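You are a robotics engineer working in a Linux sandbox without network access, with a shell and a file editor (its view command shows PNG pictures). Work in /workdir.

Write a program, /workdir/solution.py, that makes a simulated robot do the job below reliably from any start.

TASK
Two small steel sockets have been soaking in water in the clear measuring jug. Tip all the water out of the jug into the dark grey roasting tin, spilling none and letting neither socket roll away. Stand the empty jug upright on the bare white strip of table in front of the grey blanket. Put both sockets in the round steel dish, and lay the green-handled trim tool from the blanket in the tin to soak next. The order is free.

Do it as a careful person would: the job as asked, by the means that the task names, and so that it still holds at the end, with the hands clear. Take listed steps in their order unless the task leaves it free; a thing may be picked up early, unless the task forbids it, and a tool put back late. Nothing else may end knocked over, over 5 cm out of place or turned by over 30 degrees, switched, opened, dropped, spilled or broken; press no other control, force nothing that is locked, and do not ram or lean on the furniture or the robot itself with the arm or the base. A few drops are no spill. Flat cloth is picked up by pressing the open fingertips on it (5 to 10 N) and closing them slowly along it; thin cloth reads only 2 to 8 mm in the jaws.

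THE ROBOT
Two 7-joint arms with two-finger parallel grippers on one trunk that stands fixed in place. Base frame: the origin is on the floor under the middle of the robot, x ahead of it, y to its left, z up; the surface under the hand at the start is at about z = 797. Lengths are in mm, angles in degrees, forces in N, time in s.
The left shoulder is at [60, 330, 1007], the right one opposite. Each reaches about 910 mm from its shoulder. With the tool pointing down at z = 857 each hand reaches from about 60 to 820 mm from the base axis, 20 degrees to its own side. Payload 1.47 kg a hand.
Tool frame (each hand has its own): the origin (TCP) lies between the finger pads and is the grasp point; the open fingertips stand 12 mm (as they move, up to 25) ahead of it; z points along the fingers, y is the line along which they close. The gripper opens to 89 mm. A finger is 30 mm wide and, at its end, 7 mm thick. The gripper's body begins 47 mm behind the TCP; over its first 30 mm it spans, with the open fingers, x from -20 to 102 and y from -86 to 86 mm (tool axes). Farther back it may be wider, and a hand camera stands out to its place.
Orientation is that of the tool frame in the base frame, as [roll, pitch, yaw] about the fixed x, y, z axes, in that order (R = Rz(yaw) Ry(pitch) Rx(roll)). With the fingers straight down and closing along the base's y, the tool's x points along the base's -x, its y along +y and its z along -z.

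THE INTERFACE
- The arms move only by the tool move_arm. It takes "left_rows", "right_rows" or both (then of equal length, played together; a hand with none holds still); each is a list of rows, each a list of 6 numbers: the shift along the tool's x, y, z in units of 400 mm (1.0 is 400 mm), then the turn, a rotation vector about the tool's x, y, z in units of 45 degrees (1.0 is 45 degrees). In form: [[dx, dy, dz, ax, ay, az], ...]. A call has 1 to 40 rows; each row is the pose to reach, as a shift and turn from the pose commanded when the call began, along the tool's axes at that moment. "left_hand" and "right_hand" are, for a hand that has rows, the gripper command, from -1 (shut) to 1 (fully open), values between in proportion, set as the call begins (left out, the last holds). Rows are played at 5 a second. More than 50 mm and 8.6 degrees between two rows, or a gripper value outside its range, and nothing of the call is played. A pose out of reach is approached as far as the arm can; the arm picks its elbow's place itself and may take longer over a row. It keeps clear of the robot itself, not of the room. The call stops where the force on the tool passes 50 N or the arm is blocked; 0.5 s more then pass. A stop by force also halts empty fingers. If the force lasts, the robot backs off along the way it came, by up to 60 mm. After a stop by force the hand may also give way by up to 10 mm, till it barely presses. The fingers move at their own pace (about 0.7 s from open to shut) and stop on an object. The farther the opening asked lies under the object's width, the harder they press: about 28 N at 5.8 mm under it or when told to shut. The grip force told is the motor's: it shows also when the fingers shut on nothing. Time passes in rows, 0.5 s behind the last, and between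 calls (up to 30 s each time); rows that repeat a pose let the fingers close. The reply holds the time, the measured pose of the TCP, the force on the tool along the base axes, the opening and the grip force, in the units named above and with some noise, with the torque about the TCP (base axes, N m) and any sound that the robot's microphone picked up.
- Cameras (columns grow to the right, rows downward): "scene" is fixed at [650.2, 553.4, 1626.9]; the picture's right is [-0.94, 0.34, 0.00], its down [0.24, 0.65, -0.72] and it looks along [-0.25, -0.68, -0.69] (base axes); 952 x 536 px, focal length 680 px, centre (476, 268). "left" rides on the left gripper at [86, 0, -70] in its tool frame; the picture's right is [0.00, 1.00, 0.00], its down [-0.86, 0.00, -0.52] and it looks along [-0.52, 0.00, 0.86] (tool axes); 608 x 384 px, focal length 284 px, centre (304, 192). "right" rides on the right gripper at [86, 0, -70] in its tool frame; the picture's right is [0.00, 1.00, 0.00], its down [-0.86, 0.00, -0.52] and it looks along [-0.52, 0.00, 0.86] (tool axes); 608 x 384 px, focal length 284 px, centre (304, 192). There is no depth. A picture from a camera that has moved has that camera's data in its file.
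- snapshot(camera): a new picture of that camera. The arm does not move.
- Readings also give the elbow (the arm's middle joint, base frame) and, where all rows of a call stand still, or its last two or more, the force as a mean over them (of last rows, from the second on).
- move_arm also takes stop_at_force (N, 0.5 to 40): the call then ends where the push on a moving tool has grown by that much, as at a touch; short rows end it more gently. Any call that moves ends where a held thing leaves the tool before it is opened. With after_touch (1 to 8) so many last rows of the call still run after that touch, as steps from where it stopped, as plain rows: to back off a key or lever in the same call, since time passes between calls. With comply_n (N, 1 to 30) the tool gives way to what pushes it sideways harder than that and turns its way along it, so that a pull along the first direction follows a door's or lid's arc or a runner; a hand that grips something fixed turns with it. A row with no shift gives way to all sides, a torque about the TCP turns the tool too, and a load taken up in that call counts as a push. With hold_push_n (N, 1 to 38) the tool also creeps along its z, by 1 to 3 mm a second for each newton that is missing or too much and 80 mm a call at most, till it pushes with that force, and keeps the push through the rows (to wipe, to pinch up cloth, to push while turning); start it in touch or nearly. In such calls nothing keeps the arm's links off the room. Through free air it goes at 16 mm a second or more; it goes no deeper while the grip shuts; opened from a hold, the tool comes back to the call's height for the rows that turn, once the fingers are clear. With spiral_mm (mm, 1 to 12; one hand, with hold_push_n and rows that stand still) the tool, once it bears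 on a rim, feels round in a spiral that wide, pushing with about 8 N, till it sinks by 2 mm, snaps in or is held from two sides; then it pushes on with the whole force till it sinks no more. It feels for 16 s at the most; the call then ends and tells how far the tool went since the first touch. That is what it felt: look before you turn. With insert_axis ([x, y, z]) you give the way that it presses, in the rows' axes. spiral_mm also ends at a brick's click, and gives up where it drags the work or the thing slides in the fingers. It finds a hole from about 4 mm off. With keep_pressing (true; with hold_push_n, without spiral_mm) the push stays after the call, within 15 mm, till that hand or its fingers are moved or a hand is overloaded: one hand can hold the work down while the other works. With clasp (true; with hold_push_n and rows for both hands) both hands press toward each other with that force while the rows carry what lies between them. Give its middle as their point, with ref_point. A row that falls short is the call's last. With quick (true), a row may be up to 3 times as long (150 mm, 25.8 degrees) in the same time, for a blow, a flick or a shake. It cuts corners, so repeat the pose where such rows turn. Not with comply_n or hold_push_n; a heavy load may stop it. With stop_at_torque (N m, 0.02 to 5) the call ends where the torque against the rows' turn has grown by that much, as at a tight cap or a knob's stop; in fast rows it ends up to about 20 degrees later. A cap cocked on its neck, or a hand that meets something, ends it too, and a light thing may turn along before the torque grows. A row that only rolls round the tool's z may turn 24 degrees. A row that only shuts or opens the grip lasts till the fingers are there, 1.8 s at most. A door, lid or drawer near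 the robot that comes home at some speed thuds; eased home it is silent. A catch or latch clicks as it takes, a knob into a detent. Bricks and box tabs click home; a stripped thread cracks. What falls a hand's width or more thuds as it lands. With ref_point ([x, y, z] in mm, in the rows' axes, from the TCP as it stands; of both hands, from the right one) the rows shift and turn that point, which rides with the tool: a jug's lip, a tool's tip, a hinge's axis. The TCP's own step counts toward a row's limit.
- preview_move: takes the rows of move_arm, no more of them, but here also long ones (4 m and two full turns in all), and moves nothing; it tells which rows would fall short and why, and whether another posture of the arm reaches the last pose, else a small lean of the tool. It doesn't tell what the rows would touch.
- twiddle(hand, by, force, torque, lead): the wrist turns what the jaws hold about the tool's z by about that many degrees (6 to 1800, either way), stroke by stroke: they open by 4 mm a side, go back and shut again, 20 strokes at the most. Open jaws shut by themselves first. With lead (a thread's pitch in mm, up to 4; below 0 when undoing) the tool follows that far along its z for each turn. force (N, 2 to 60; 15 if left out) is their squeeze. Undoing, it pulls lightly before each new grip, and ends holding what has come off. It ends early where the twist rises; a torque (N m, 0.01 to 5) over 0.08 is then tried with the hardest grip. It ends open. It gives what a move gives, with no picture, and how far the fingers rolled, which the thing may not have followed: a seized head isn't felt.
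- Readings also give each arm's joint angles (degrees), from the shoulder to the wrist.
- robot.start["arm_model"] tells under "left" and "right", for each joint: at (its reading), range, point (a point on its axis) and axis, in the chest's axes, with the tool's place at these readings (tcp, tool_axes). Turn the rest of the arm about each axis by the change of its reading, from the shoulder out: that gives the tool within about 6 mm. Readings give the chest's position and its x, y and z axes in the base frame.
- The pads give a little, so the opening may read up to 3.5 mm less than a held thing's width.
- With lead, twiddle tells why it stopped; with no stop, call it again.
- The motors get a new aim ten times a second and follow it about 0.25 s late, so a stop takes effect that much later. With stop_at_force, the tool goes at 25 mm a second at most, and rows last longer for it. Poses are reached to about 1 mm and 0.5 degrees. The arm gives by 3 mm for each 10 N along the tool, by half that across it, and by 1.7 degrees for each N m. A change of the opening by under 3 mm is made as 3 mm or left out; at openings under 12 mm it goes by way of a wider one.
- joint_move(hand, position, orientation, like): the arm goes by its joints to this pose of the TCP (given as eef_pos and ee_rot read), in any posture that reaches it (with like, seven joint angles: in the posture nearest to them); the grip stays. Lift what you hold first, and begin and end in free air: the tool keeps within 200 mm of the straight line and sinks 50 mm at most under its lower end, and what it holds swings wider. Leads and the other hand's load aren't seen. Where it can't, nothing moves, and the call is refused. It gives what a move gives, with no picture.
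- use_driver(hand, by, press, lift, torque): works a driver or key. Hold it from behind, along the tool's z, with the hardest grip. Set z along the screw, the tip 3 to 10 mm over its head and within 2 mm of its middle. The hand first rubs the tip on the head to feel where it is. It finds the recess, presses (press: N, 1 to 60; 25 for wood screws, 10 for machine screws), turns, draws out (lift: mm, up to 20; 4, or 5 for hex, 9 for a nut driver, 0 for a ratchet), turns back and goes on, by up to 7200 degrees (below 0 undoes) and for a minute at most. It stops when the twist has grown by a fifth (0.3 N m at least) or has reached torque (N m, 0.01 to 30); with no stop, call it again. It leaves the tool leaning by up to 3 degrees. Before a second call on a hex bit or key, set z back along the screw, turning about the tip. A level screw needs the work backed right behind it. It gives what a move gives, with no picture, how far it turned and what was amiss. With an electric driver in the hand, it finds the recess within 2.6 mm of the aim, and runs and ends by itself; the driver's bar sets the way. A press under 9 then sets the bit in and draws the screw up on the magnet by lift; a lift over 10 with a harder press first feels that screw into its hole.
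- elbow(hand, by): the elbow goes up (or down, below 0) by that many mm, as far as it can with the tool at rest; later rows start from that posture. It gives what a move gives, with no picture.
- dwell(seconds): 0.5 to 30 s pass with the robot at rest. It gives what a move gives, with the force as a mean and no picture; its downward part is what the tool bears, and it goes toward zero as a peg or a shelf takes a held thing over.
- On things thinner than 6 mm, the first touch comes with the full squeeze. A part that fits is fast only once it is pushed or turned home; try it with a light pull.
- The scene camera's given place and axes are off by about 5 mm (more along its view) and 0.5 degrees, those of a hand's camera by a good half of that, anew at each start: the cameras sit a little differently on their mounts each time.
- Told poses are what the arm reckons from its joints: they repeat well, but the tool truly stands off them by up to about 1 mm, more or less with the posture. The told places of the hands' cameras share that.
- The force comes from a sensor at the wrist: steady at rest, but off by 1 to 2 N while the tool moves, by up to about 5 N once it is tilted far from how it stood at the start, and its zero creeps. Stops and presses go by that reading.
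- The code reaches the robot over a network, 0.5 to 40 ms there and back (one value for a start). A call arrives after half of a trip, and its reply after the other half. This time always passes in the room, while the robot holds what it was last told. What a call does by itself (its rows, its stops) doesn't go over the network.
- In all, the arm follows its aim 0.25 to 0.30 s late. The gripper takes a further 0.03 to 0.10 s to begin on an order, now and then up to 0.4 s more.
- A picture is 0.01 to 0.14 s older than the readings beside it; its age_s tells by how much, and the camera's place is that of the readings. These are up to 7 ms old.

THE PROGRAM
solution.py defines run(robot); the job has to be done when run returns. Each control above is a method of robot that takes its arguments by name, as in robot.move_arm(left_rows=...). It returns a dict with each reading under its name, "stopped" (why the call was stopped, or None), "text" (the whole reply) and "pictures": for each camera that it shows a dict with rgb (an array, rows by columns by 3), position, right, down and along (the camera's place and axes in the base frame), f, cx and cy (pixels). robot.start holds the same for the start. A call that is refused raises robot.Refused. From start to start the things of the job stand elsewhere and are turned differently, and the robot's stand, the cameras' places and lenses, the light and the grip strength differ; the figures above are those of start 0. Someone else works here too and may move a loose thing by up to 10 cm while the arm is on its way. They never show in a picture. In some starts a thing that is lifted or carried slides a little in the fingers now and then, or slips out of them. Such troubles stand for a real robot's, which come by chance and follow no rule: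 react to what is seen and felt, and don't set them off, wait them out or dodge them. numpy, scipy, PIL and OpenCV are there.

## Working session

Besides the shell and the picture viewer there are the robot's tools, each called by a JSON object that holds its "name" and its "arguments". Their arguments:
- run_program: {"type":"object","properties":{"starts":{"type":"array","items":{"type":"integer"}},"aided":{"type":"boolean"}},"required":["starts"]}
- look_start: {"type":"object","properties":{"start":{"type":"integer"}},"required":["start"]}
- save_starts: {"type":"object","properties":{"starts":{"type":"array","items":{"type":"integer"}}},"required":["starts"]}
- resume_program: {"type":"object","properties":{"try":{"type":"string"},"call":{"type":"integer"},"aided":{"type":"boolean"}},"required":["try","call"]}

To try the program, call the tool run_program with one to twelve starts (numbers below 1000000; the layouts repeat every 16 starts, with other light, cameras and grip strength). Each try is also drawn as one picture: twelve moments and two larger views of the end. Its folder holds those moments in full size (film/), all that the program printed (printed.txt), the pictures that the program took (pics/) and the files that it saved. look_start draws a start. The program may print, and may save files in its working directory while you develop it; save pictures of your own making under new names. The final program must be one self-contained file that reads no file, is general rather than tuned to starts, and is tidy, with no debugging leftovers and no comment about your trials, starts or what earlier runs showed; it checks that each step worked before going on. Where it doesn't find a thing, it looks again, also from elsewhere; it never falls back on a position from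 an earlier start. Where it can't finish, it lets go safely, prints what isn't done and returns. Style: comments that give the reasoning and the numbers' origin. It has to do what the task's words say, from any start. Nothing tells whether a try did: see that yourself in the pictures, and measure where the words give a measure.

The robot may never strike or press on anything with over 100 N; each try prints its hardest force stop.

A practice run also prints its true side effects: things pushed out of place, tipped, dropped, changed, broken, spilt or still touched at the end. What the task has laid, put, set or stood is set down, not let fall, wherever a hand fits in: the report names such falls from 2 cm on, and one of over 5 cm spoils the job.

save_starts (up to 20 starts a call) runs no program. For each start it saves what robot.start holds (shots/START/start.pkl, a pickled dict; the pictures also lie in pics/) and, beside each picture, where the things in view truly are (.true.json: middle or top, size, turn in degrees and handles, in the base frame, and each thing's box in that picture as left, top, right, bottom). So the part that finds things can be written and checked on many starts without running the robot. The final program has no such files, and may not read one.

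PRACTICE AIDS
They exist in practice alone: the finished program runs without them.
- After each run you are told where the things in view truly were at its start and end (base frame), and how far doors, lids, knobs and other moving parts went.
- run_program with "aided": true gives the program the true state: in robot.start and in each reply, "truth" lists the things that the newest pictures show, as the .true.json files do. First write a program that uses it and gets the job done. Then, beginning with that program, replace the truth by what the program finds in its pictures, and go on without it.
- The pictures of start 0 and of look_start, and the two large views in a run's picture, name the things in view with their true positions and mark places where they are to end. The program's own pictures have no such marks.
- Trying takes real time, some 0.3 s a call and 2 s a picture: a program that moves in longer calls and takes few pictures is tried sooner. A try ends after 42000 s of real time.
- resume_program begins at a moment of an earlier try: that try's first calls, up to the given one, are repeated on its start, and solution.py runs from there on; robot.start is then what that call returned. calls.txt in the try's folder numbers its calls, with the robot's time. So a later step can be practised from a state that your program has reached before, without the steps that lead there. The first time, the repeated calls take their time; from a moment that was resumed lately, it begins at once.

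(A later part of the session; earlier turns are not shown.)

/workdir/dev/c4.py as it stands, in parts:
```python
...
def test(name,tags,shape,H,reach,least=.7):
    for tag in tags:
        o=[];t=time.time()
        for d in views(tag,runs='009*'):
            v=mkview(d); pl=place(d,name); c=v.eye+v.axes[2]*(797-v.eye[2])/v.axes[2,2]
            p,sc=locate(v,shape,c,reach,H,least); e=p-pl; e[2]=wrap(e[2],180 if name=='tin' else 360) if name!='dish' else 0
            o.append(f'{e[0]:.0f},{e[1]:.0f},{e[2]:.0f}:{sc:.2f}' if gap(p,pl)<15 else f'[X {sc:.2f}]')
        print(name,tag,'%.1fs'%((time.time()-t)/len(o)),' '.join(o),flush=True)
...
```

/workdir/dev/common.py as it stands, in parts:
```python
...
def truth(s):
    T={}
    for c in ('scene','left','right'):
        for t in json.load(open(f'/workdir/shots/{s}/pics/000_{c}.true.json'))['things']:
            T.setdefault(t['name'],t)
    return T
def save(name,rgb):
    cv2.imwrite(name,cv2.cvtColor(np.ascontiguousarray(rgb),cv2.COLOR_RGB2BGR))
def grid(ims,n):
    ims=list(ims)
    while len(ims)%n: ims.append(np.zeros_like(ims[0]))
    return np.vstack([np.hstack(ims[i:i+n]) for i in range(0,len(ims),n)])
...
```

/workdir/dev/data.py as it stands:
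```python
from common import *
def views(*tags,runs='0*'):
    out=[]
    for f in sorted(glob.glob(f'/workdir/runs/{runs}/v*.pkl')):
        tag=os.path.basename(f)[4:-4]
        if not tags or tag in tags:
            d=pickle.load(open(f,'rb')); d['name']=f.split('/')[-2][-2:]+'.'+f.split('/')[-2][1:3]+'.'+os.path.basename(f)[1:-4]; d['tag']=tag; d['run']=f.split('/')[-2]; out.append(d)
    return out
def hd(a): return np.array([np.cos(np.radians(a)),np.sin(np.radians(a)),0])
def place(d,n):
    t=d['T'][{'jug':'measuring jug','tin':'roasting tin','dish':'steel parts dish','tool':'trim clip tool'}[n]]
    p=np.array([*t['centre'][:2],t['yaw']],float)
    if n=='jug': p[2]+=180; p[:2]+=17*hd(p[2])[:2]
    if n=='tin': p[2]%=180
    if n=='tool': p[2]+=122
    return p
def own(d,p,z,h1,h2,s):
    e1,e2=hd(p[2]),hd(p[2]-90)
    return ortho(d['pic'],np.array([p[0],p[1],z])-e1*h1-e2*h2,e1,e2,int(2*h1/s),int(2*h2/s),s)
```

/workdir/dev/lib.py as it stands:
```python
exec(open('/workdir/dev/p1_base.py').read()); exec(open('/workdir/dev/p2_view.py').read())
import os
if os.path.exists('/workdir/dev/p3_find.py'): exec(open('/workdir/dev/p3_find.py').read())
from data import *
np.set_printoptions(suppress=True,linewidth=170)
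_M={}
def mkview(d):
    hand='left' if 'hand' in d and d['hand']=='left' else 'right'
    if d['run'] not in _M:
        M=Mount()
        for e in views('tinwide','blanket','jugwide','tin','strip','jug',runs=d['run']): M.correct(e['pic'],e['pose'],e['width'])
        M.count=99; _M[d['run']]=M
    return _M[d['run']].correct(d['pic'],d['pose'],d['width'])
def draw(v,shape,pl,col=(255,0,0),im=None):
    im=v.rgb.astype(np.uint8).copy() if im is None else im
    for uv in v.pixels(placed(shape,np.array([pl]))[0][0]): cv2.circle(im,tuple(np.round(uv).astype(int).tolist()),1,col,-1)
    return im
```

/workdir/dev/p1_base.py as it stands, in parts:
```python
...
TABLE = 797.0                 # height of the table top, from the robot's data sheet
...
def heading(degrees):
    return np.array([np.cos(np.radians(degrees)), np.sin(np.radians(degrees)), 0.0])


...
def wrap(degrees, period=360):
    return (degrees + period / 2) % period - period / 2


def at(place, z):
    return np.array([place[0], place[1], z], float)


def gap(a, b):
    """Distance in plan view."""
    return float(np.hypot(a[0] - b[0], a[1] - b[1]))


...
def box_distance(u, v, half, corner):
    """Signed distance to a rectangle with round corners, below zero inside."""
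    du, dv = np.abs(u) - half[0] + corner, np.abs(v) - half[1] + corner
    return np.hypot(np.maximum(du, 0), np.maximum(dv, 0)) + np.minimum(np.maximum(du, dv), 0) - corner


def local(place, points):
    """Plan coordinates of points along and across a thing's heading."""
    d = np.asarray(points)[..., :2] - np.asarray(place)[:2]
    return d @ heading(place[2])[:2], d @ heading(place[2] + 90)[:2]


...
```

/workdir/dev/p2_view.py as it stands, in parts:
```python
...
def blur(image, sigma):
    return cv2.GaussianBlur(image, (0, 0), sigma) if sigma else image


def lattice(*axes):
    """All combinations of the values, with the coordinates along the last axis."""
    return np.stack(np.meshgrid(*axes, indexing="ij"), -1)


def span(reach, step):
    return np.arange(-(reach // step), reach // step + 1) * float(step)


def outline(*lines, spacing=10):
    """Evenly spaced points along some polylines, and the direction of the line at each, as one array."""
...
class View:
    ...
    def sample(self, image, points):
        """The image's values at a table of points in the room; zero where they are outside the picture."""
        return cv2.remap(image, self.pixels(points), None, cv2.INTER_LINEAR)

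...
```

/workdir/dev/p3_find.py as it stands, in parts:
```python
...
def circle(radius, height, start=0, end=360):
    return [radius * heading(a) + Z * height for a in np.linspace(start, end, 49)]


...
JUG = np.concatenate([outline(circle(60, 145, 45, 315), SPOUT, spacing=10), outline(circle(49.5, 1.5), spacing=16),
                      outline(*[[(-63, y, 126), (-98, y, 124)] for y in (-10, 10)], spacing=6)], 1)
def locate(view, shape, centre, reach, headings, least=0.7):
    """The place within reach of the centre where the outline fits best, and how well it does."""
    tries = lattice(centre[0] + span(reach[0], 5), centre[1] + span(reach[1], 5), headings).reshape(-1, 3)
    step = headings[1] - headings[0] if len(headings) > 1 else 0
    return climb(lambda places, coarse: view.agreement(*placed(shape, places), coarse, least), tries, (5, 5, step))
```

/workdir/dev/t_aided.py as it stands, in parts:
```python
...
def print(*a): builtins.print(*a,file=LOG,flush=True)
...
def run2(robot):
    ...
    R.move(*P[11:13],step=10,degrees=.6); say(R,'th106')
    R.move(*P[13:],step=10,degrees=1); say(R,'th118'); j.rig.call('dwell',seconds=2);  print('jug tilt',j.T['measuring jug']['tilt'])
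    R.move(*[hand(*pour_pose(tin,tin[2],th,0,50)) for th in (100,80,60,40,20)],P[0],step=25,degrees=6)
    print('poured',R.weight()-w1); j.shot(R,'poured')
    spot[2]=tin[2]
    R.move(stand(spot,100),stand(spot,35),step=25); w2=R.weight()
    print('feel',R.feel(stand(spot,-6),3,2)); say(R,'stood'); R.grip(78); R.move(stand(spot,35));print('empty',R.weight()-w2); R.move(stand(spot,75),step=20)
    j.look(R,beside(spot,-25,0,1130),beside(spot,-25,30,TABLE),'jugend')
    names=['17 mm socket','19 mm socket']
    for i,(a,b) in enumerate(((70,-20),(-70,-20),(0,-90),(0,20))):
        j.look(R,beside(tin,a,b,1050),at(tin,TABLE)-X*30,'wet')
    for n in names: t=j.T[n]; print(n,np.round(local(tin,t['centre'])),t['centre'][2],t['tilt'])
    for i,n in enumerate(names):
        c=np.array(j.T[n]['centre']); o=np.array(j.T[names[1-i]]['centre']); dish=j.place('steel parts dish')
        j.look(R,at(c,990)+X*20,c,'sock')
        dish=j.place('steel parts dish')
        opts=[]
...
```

View /workdir/dev/a.png

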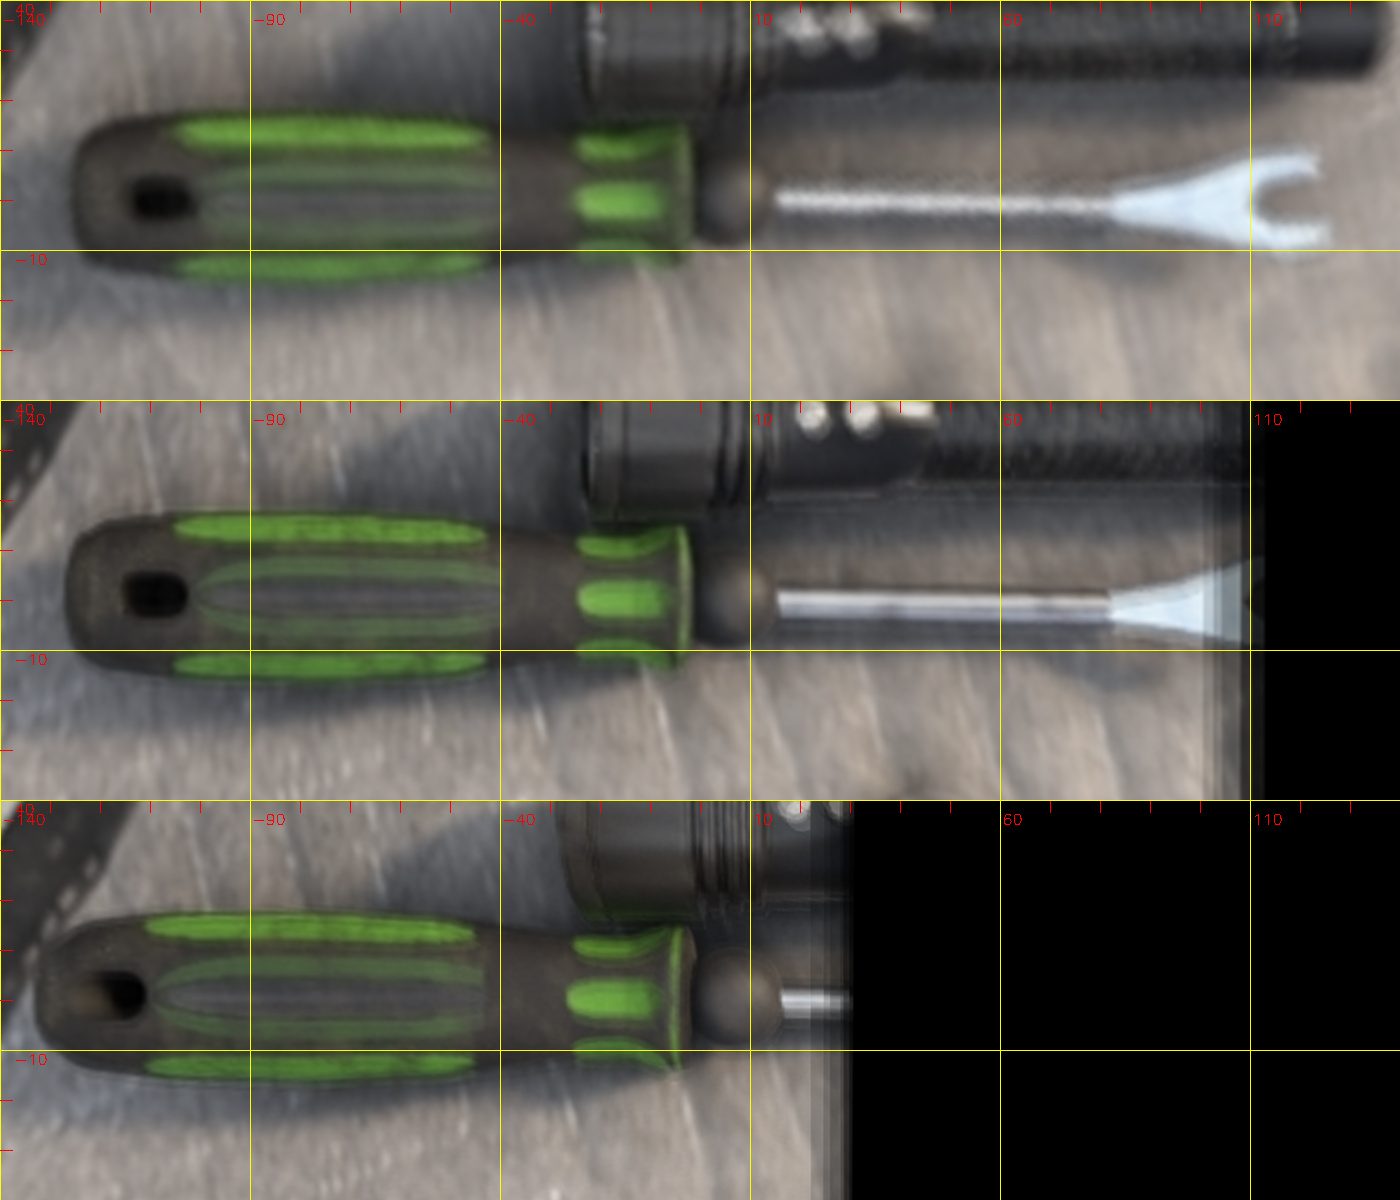

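View /workdir/dev/b.png

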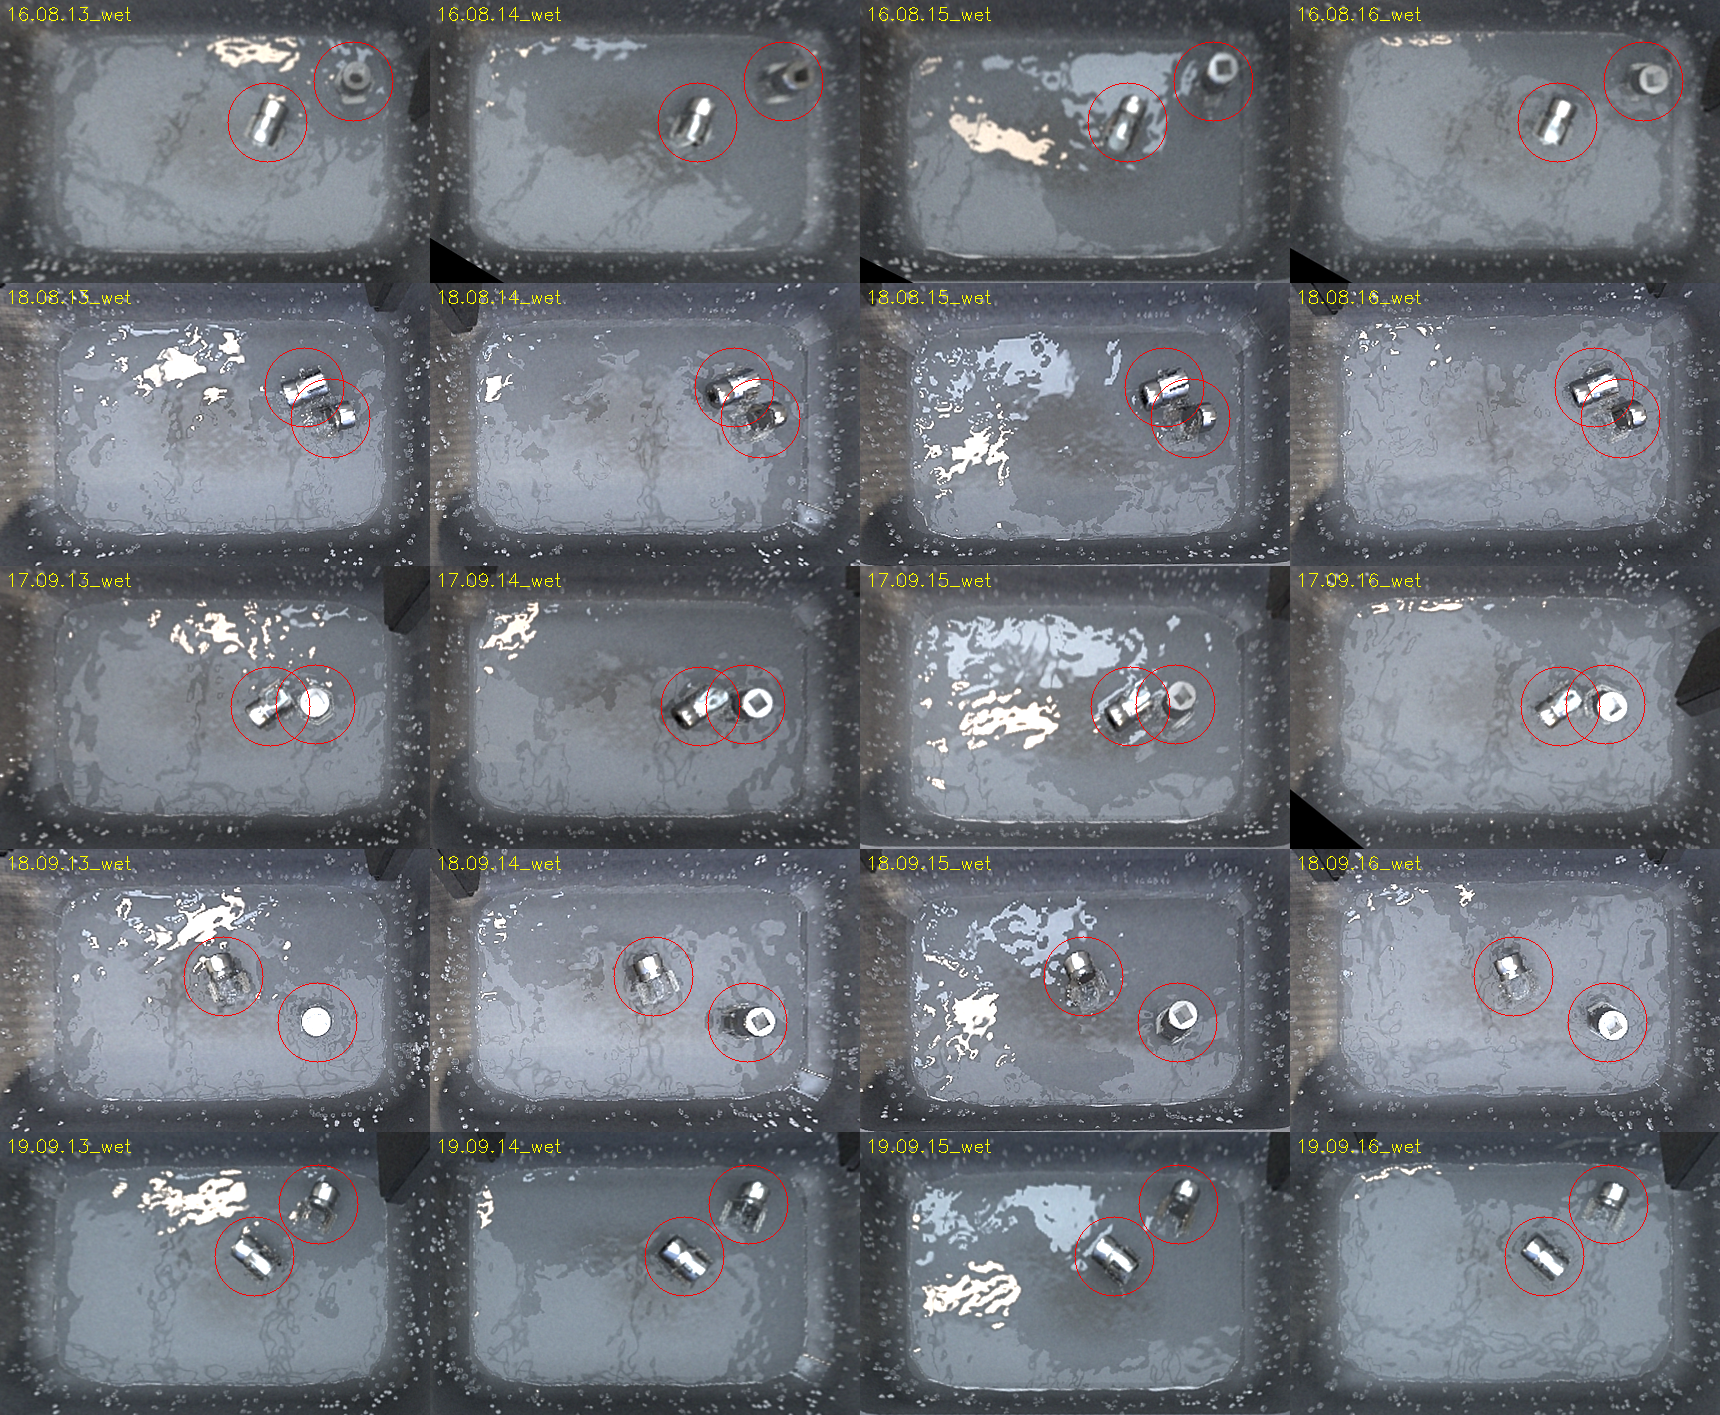

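View /workdir/dev/c.png

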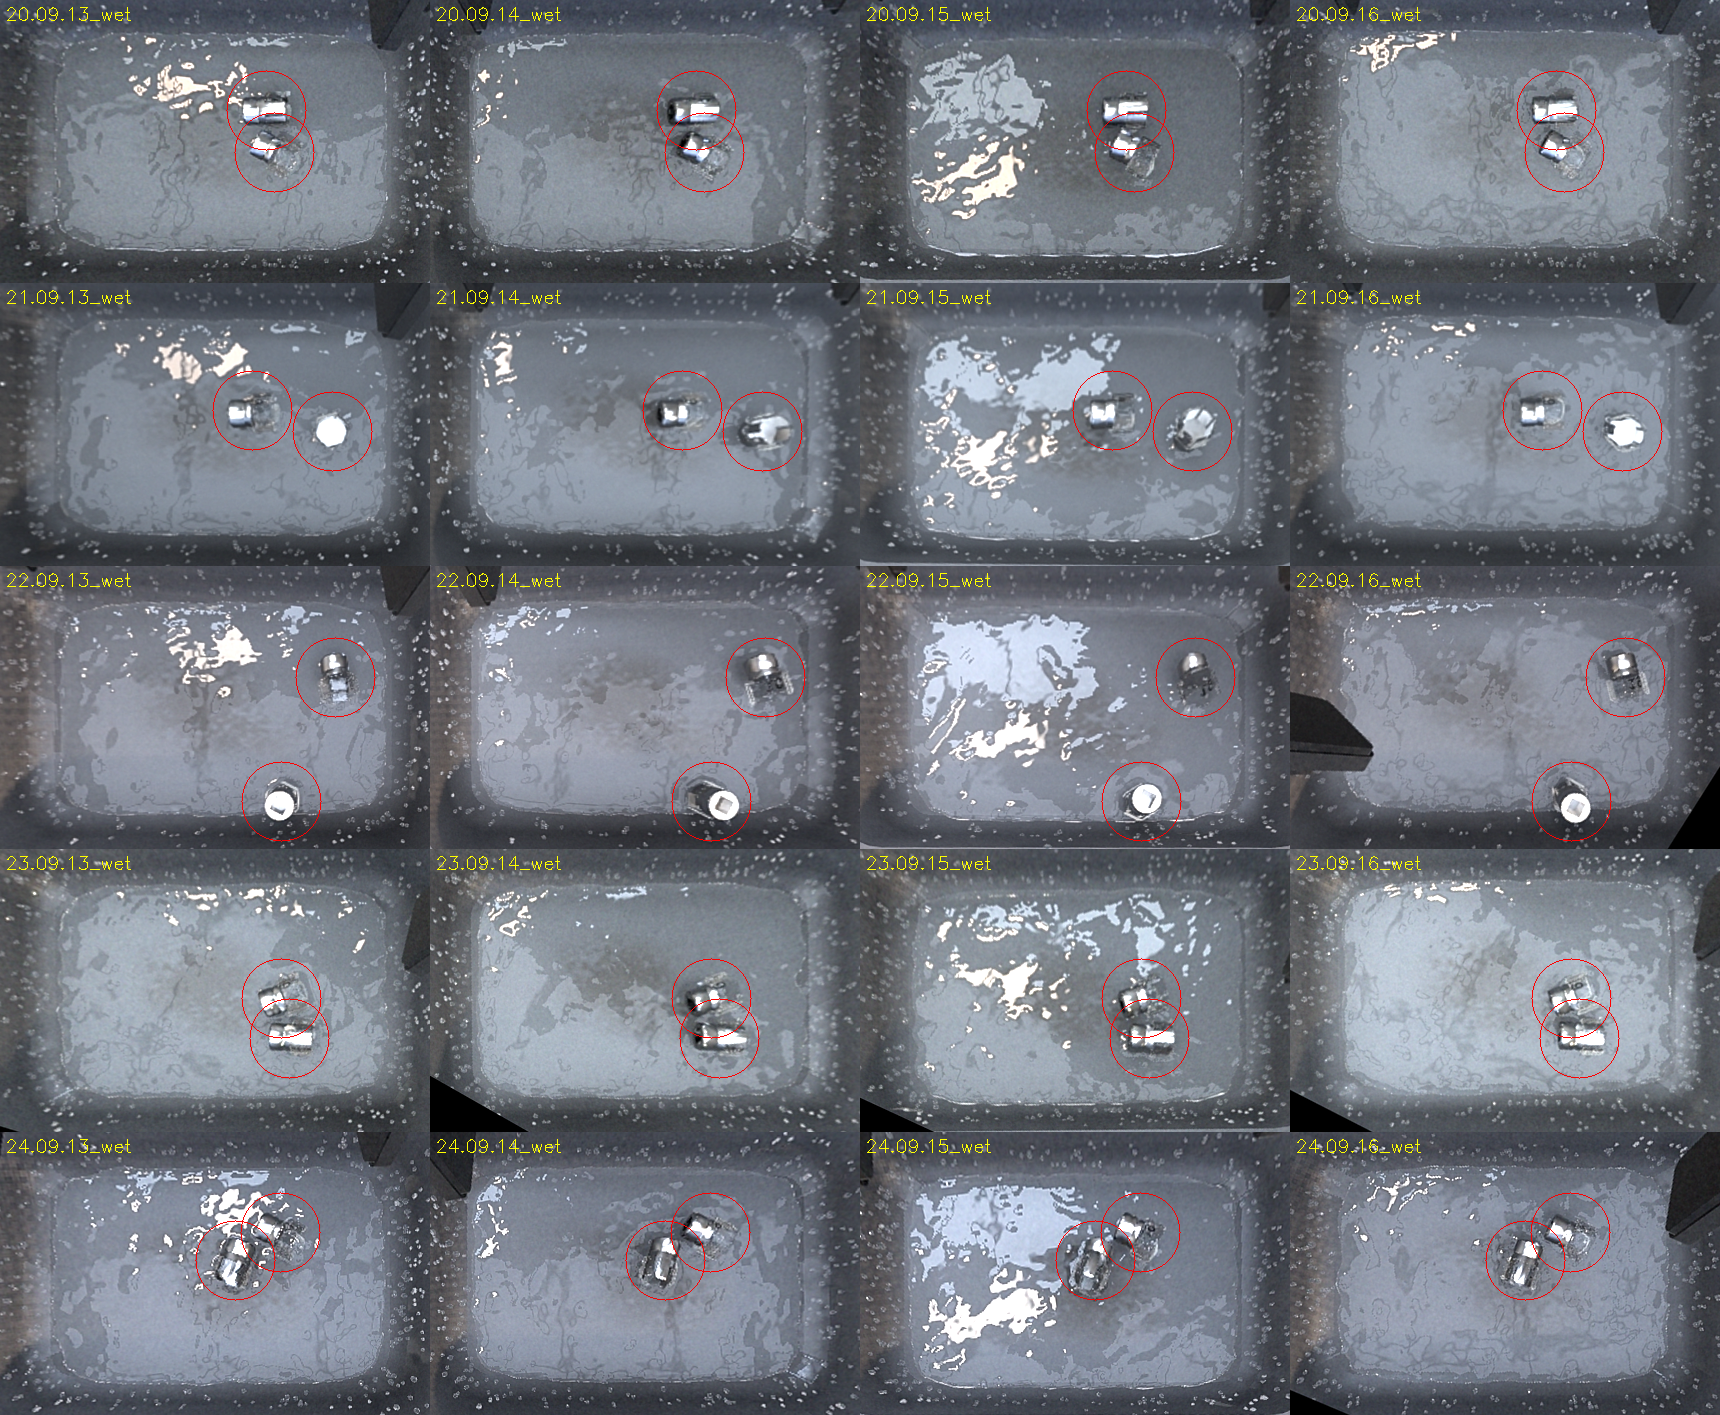

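```bash
cd /workdir/dev; cat > c5.py <<'EOF'
from lib import *
rows=[]
S=1.0
for r in ['008_start16','008_start18']+['009_start%d'%i for i in range(17,25)]:
    D=views('wet',runs=r); p=place(D[0],'tin')
    G=lattice(span(90,S),span(140,S)); P=at(p,813)+G[...,1:]*heading(p[2])-G[...,:1]*heading(p[2]+90)
    A=[];B=[];C=[]
    for d in D:
        v=mkview(d); L=v.sample(v.light,P); ok=v.sample(v.clear,P)>.99
        L=blur(L,.8)
        bg=cv2.medianBlur(np.uint8(np.clip((L-2.5)*80,0,255)),41)/np.float32(80)+2.5
        gy,gx=np.gradient(L); e=np.minimum(np.hypot(gx,gy),.15)
        A.append(np.where(ok,blur(e,2)/.12,9)); B.append(np.where(ok,blur(np.minimum(np.abs(L-bg),.5),2)/.4,9))
        C.append(np.where(ok,blur(np.clip(bg-L,0,.4),2)/.3,9))
    for X_ in (np.min(A,0),np.min(B,0),np.min(C,0)):
        m=cv2.cvtColor(np.uint8(np.clip(X_,0,1)*255),cv2.COLOR_GRAY2RGB)
        for n in ('17 mm socket','19 mm socket'):
            a,b=local(p,D[0]['T'][n]['centre']); cv2.circle(m,(int((a+140)/S),int((90-b)/S)),int(16/S),(255,0,0),1)
        cv2.putText(m,r[-9:],(5,20),0,.6,(255,255,0),1); rows.append(m)
save('a.png',grid(rows,6))
EOF
python c5.py
```

```text
(no output)
```

View /workdir/dev/a.png

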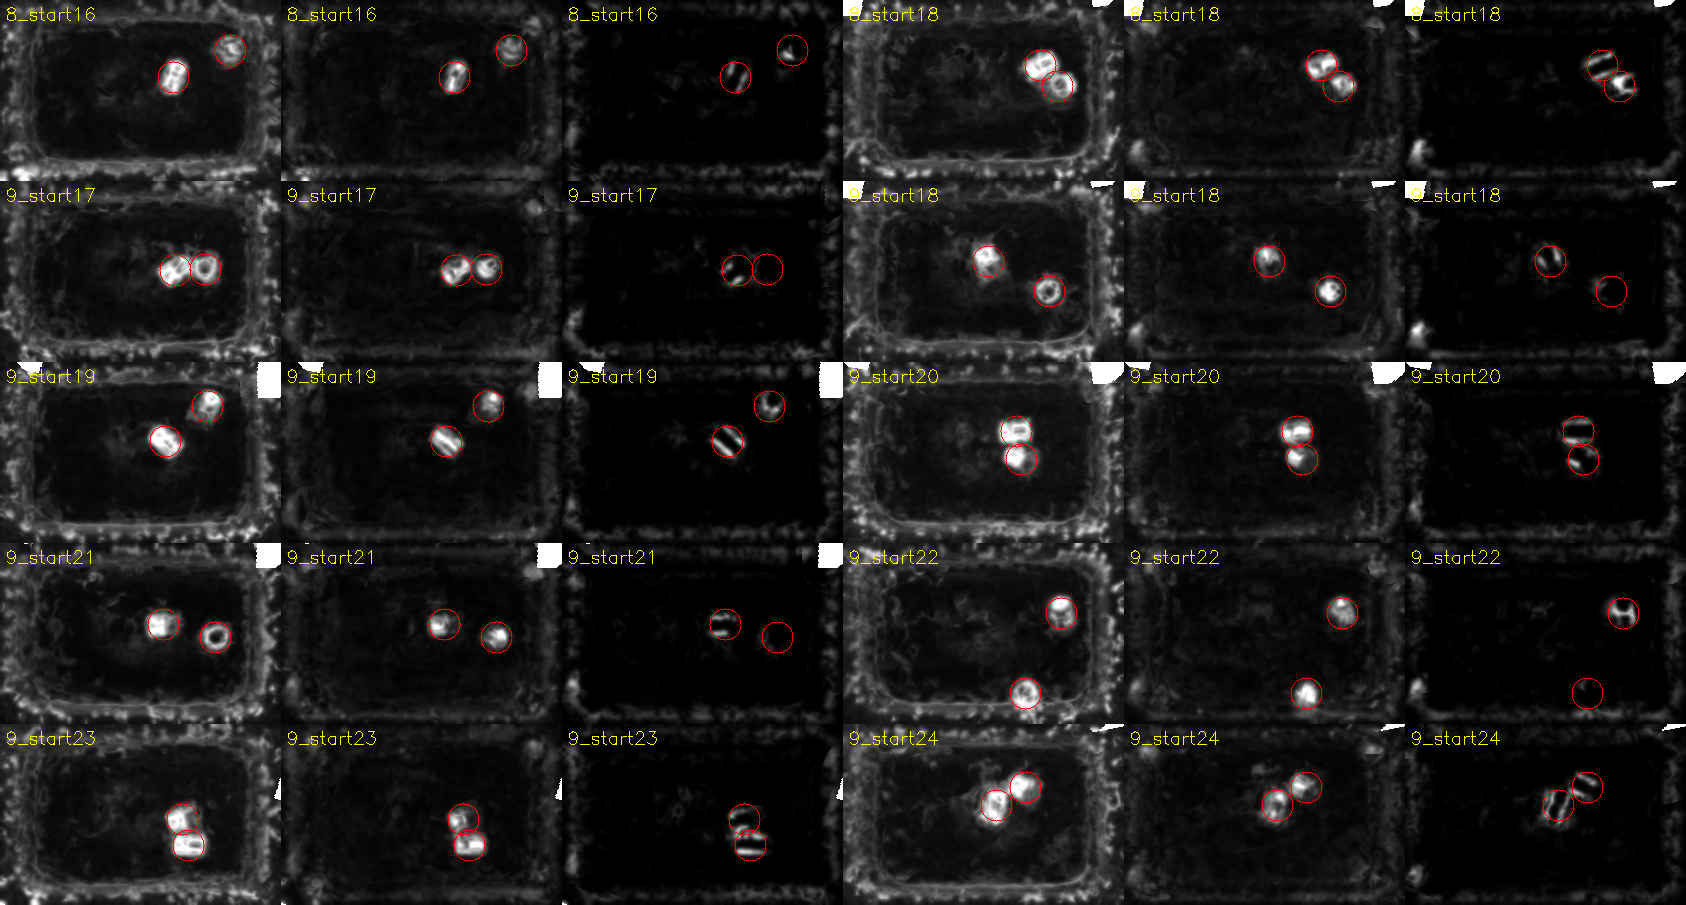

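```bash
cd /workdir/runs; grep -v "^  text.*touch$" 009_start17/log.txt | tail -12 | cut -c1-220; for r in 009*; do echo $r $(grep -E "^(full|poured|empty|width|sock plan|clear)" $r/log.txt | awk '{printf "%s=%.1f ",$1,($2=="plan"?$3:$2)}'); done; cd ../dev; python - <<'EOF'
from lib import *
for s in range(16):
    T=truth(s); t=T.get('bare table strip'); print(s,t, T['roasting tin']['centre'][:2] if 'roasting tin' in T else None)
for d in views('wet',runs='009*')[::4]: print(d['run'],[(d['T'][n]['yaw'],d['T'][n]['tilt'],d['T'][n]['size']) for n in ('17 mm socket','19 mm socket')],place(d,'tin'))
EOF
```

```text
  text: 134.0 ['stopped in row 5 (right hand): the held thing left the tool; the commanded pose is now the measured one']
EXC Traceback (most recent call last):
  File "solution.py", line 398, in run
    try: run2(robot)
         ~~~~^^^^^^^
  File "solution.py", line 465, in run2
    arm.move(way[2],step=20); j.shot(arm,'sockheld'); arm.move(way[3],step=25); j.shot(arm,'overdish')
    ~~~~~~~~^^^^^^^^^^^^^^^^
  File "solution.py", line 210, in move
    raise Trouble(stopped)
<run_path>.Trouble: stopped in row 5 (right hand): the held thing left the tool; the commanded pose is now the measured one

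009_start17 width=49.9 full=3.2 poured=2.0 empty=1.5 clear=9.3 sock=16.0 width=23.9
009_start18 width=49.9 full=3.1 poured=1.6 empty=1.7 clear=12.0 sock=15.0 width=21.2 clear=12.0 sock=15.0 width=26.4 width=33.9
009_start19 width=50.0 full=3.9 poured=2.5 empty=1.7 clear=11.7 sock=15.0 width=28.3 clear=12.0 sock=13.6 width=28.9 width=34.0
009_start20 width=50.0 full=3.8 poured=2.0 empty=1.5 clear=10.9 sock=16.0 width=28.6 clear=12.0 sock=15.0 width=34.3 width=34.0
009_start21 width=50.0 full=3.7 poured=1.8 empty=1.4 clear=10.8 sock=16.0 width=20.9 clear=12.0 sock=16.0 width=28.4 width=33.8
009_start22 width=50.0 full=3.0 poured=1.6 empty=1.4 clear=-0.3 sock=16.0 width=20.8 clear=10.8 sock=15.0 width=33.6 width=34.0
009_start23 width=50.0 full=3.1 poured=2.0 empty=1.4 clear=7.0 sock=15.0 width=27.9 clear=12.0 sock=13.6 width=34.4 width=34.0
009_start24 width=49.9 full=3.4 poured=1.6 empty=1.6 clear=10.8 sock=13.6 width=21.3 clear=12.0 sock=13.6 width=34.3 width=34.1
0 {'name': 'bare table strip', 'top': [375.0, -250.0, 797.0], 'size': [1540.0, 270.0], 'yaw': -90.0} [365.0, -187.0]
1 {'name': 'bare table strip', 'top': [325.0, -250.0, 797.0], 'size': [1540.0, 270.0], 'yaw': -90.0} [352.0, -292.0]
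2 {'name': 'bare table strip', 'top': [425.0, -150.0, 797.0], 'size': [1540.0, 270.0], 'yaw': -90.0} [486.0, -90.0]
3 {'name': 'bare table strip', 'top': [425.0, -200.0, 797.0], 'size': [1540.0, 270.0], 'yaw': -90.0} [393.0, -92.0]
4 {'name': 'bare table strip', 'top': [375.0, -150.0, 797.0], 'size': [1540.0, 270.0], 'yaw': -90.0} [321.0, -60.0]
5 {'name': 'bare table strip', 'top': [325.0, -200.0, 797.0], 'size': [1540.0, 270.0], 'yaw': -90.0} [299.0, -177.0]
6 {'name': 'bare table strip', 'top': [375.0, -250.0, 797.0], 'size': [1540.0, 270.0], 'yaw': -90.0} [314.0, -365.0]
7 {'name': 'bare table strip', 'top': [425.0, -200.0, 797.0], 'size': [1540.0, 270.0], 'yaw': -90.0} [404.0, -127.0]
8 {'name': 'bare table strip', 'top': [425.0, -200.0, 797.0], 'size': [1540.0, 270.0], 'yaw': -90.0} [375.0, -297.0]
9 {'name': 'bare table strip', 'top': [375.0, -200.0, 797.0], 'size': [1540.0, 270.0], 'yaw': -90.0} [344.0, -82.0]
10 {'name': 'bare table strip', 'top': [375.0, -200.0, 797.0], 'size': [1540.0, 270.0], 'yaw': -90.0} [355.0, -180.0]
11 {'name': 'bare table strip', 'top': [375.0, -200.0, 797.0], 'size': [1540.0, 270.0], 'yaw': -90.0} [333.0, -190.0]
12 {'name': 'bare table strip', 'top': [425.0, -200.0, 797.0], 'size': [1540.0, 270.0], 'yaw': -90.0} [469.0, -203.0]
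13 {'name': 'bare table strip', 'top': [375.0, -250.0, 797.0], 'size': [1540.0, 270.0], 'yaw': -90.0} [333.0, -175.0]
14 {'name': 'bare table strip', 'top': [375.0, -200.0, 797.0], 'size': [1540.0, 270.0], 'yaw': -90.0} [374.0, -258.0]
15 {'name': 'bare table strip', 'top': [375.0, -200.0, 797.0], 'size': [1540.0, 270.0], 'yaw': -90.0} [371.0, -190.0]
009_start17 [(-135.0, 90, [24.0, 21.0, 28.0]), (135.0, 180, [26.0, 23.0, 28.0])] [ 352. -292.   99.]
009_start18 [(117.0, 180, [24.0, 21.0, 28.0]), (110.0, 90, [26.0, 23.0, 28.0])] [486. -90.  87.]
009_start19 [(-34.0, 90, [24.0, 21.0, 28.0]), (72.0, 90, [26.0, 23.0, 28.0])] [393. -92.  97.]
009_start20 [(-174.0, 90, [24.0, 21.0, 28.0]), (155.0, 90, [26.0, 23.0, 28.0])] [321. -60.  93.]
009_start21 [(51.0, 0, [24.0, 21.0, 28.0]), (8.0, 90, [26.0, 23.0, 28.0])] [ 299. -177.   95.]
009_start22 [(64.0, 180, [24.0, 21.0, 28.0]), (123.0, 76, [26.0, 23.0, 28.0])] [ 314. -365.   91.]
009_start23 [(-157.0, 90, [24.0, 21.0, 28.0]), (46.0, 90, [26.0, 23.0, 28.0])] [ 404. -127.  116.]
009_start24 [(-131.0, 80, [24.0, 21.0, 28.0]), (147.0, 90, [26.0, 23.0, 28.0])] [ 375. -297.   84.]
```

```bash
cd /workdir/dev; cat >> p3_find.py <<'EOF'

HANDLE = [(-60, 0), (-59, 7), (-55, 12), (-45, 15.5), (-30, 16.8), (-10, 16.8), (10, 15.3), (25, 13.3), (40, 12.5), (62, 14.5)]
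SHAFT = [(82, 2.8), (147, 2.8), (175, 8.5), (188, 9.5)]
TOOL = outline(*[[(x, side * y, z) for x, y in line] for side in (-1, 1) for line, z in ((HANDLE, 19), (SHAFT, 16))], spacing=7)


def plan(view, image, centre, reach, z, cell):
    """An image of the view redrawn as a map of a level plane, with the map's points."""
    points = lattice(centre[0] + span(reach[0], cell), centre[1] + span(reach[1], cell), [z])[:, :, 0]
    return view.sample(image, points), points


def find_tool(view, centre, reach):
    """The trim tool: green stripes on a handle that has the tool's outline."""
    r, g, b = blur(view.rgb, 0.7).transpose(2, 0, 1)
    green, points = plan(view, np.minimum(g - r, g - b) / (g + 20) * view.clear, centre, np.add(reach, 80), TABLE + 25, 2)
    green = green > 0.13
    labels, count = ndimage.label(ndimage.binary_dilation(green, iterations=6))
    blobs = [points[green & (labels == k + 1)] for k in range(count)]
    fits = [locate(view, TOOL, blob.mean(0), (25, 25), np.arange(0, 360, 5), 0.6) for blob in blobs if 60 < len(blob) < 1000]
    return max(fits, key=lambda fit: fit[1], default=(None, 0))
EOF
cat > c6.py <<'EOF'
from lib import *
import time
for tag in ('blanket','tool','toolpre','tinend','dish','jugwide','tinwide','jug'):
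    o=[];t=time.time()
    for d in views(tag,runs='009*'):
        v=mkview(d); pl=place(d,'tool'); pl[:2]-=65*heading(pl[2])[:2]; c=v.eye+v.axes[2]*(797-v.eye[2])/v.axes[2,2]
        p,sc=find_tool(v,c,(250,400))
        if p is None: o.append('-'); continue
        e=np.r_[local(pl,p),wrap(p[2]-pl[2])]
        o.append(f'{e[0]:.0f},{e[1]:.0f},{e[2]:.0f}:{sc:.2f}' if gap(p,pl)<25 else f'[X {sc:.2f}]')
    print(tag,'%.1fs'%((time.time()-t)/len(o)),' '.join(o),flush=True)
for tag in ('jug','jugend'):
    o=[]
    for d in views(tag,runs='009*'):
        v=mkview(d); p,sc=locate(v,JUG,place(d,'jug'),(20,20),place(d,'jug')[2]+span(20,10))
        def col(r,z): return np.median(v.sample(v.rgb,at(p,TABLE)+np.array([circle(q,z) for q in r])).reshape(-1,3),0)
        a=col((35,40,45),8); b=col((53,55),60)
        gy,gx=np.gradient(blur(v.light,1)); e=v.sample(np.hypot(gx,gy),at(p,TABLE)+np.array([circle(q,15) for q in range(4,42,2)]))
        o.append('%.3f/%.3f/%.3f'%(np.log(a[2]/a[0])-np.log(b[2]/b[0]),np.percentile(e,95),np.percentile(e,98)))
    print(tag,*o)
EOF
python c6.py
```

```text
blanket 0.4s -0,-1,-0:0.64 3,-1,-0:0.58 -1,-2,-0:0.62 -4,-0,-0:0.58 -2,1,-1:0.59 2,1,-0:0.63 2,-1,0:0.62 3,-3,-0:0.60
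tool 0.1s -3,1,-1:0.58 -3,0,-1:0.56 -4,1,-1:0.56 -3,1,-1:0.58 -3,3,-2:0.60 -4,1,-1:0.56 -4,-1,-2:0.59
toolpre 0.1s -3,1,-1:0.50 -10,2,1:0.47 -2,1,-1:0.49 -10,2,1:0.49 -4,2,-2:0.48 -11,3,1:0.45 -8,-1,1:0.49
tinend 0.1s -2,-0,0:0.49 0,-2,0:0.61 -2,-0,-0:0.57 -2,-1,0:0.60 0,2,-1:0.57 3,1,0:0.61 4,-2,-1:0.53
dish 0.1s 3,-2,0:0.62 3,-3,0:0.62 10,-3,0:0.53 11,-1,0:0.57 3,1,-0:0.61 11,-2,1:0.55 11,-3,0:0.53
jugwide 0.0s - -2,-5,1:0.29 [X 0.25] -2,-6,2:0.64 -2,-3,1:0.67 - [X 0.27] -
tinwide 0.0s -1,-2,1:0.49 - - [X 0.33] -1,-0,-1:0.48 - - -
jug 0.1s [X 0.27] [X 0.26] [X 0.27] [X 0.28] [X 0.27] [X 0.28] [X 0.29] [X 0.23]
jug 0.076/0.089/0.147 0.069/0.080/0.150 0.069/0.083/0.140 0.082/0.087/0.139 0.073/0.082/0.125 0.078/0.083/0.152 0.086/0.071/0.136 0.075/0.082/0.156
jugend 0.031/0.018/0.022 0.038/0.017/0.020 0.023/0.015/0.020 0.036/0.015/0.020 0.041/0.016/0.019 0.052/0.013/0.015 0.026/0.018/0.023 0.046/0.019/0.022
```

```bash
cd /workdir/dev; cat >> p3_find.py <<'EOF'


def glint(views, centre, reach, z):
    """A map of how sharply the plane stands out from its surroundings in every one of the views. Chrome does so from
    all sides, whereas the lamps' reflections in water or steel move with the camera."""
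    least = np.inf
    for view in views:
        light, points = plan(view, view.light, centre, reach, z, 1)
        seen = view.sample(view.clear, points) > 0.99
        light = blur(np.where(seen, light, np.median(view.light)), 0.8)
        ground = cv2.medianBlur(np.uint8(light * 45), 41) / np.float32(45)
        edges = np.minimum(np.hypot(*np.gradient(light)) / 0.12, 1)
        spots = np.minimum(np.abs(light - ground) / 0.35, 1)
        least = np.minimum(least, np.where(seen, np.sqrt(blur(edges, 2) * blur(spots, 2)), np.inf))
    return np.where(np.isfinite(least), least, 0), points


def blobs(image, points, allowed, enough):
    """The places of up to two socket-sized patches in a map with 1 mm cells, the clearest first."""
    disc = np.float32(np.hypot(*lattice(span(13, 1), span(13, 1)).T) < 13.5)
    score = (cv2.filter2D(np.float32(image), -1, disc / disc.sum()) * allowed)[::2, ::2].ravel()
    best = np.argsort(-score)[:600]
    score, places = score[best], points[::2, ::2].reshape(-1, 3)[best]
    # Two sockets that touch make one long patch, so both are placed together, at least a socket's width apart.
    pairs = (score[:, None] + score) * (np.linalg.norm(places[:, None] - places, axis=2) > 25)
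    i, j = sorted(np.unravel_index(pairs.argmax(), pairs.shape))
    global DBG; DBG = score[0], score[i], score[j]
    if score[j] > enough and pairs[i, j] > 1.3 * score[0]:
        return [places[i], places[j]]
    return [places[0]] if score[0] > enough else []
EOF
cat > c7.py <<'EOF'
from lib import *
import time
N=('17 mm socket','19 mm socket')
for sub in ((0,1,2,3),(1,3),(0,1,3),(0,3),(0,1)):
  print(sub)
  for r in ['008_start16','008_start18']+['009_start%d'%i for i in range(17,25)]:
    D=views('wet',runs=r); p=place(D[0],'tin'); V=[mkview(D[i]) for i in sub]
    g,P=glint(V,p,(170,170),813); al=box_distance(*local(p,P),(112,67),25)<0
    S=blobs(g,P,al,.25); a=DBG
    T=[np.array(D[0]['T'][n]['centre']) for n in N]
    rest=[]
    for hide in ([0],[1],[0,1]):
        g2=g.copy()
        for k in hide: g2[(np.hypot(*(P-T[k])[...,:2].T).T<22)&(np.hypot(*(P-T[k])[...,:2].T).T<np.hypot(*(P-T[1-k])[...,:2].T).T+1e-3)]=.1
        n=len(blobs(g2,P,al,.25)); rest.append((n,*np.round(DBG,2).tolist()))
    print(' ',r[-9:],np.round(a,2),[round(min(gap(s,t) for t in T),1) for s in S],rest)
EOF
python c7.py
```

```text
(0, 1, 2, 3)Traceback (most recent call last):
  File "/workdir/dev/c7.py", line 9, in <module>
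    S=blobs(g,P,al,.25); a=DBG
                           ^^^
NameError: name 'DBG' is not defined
```

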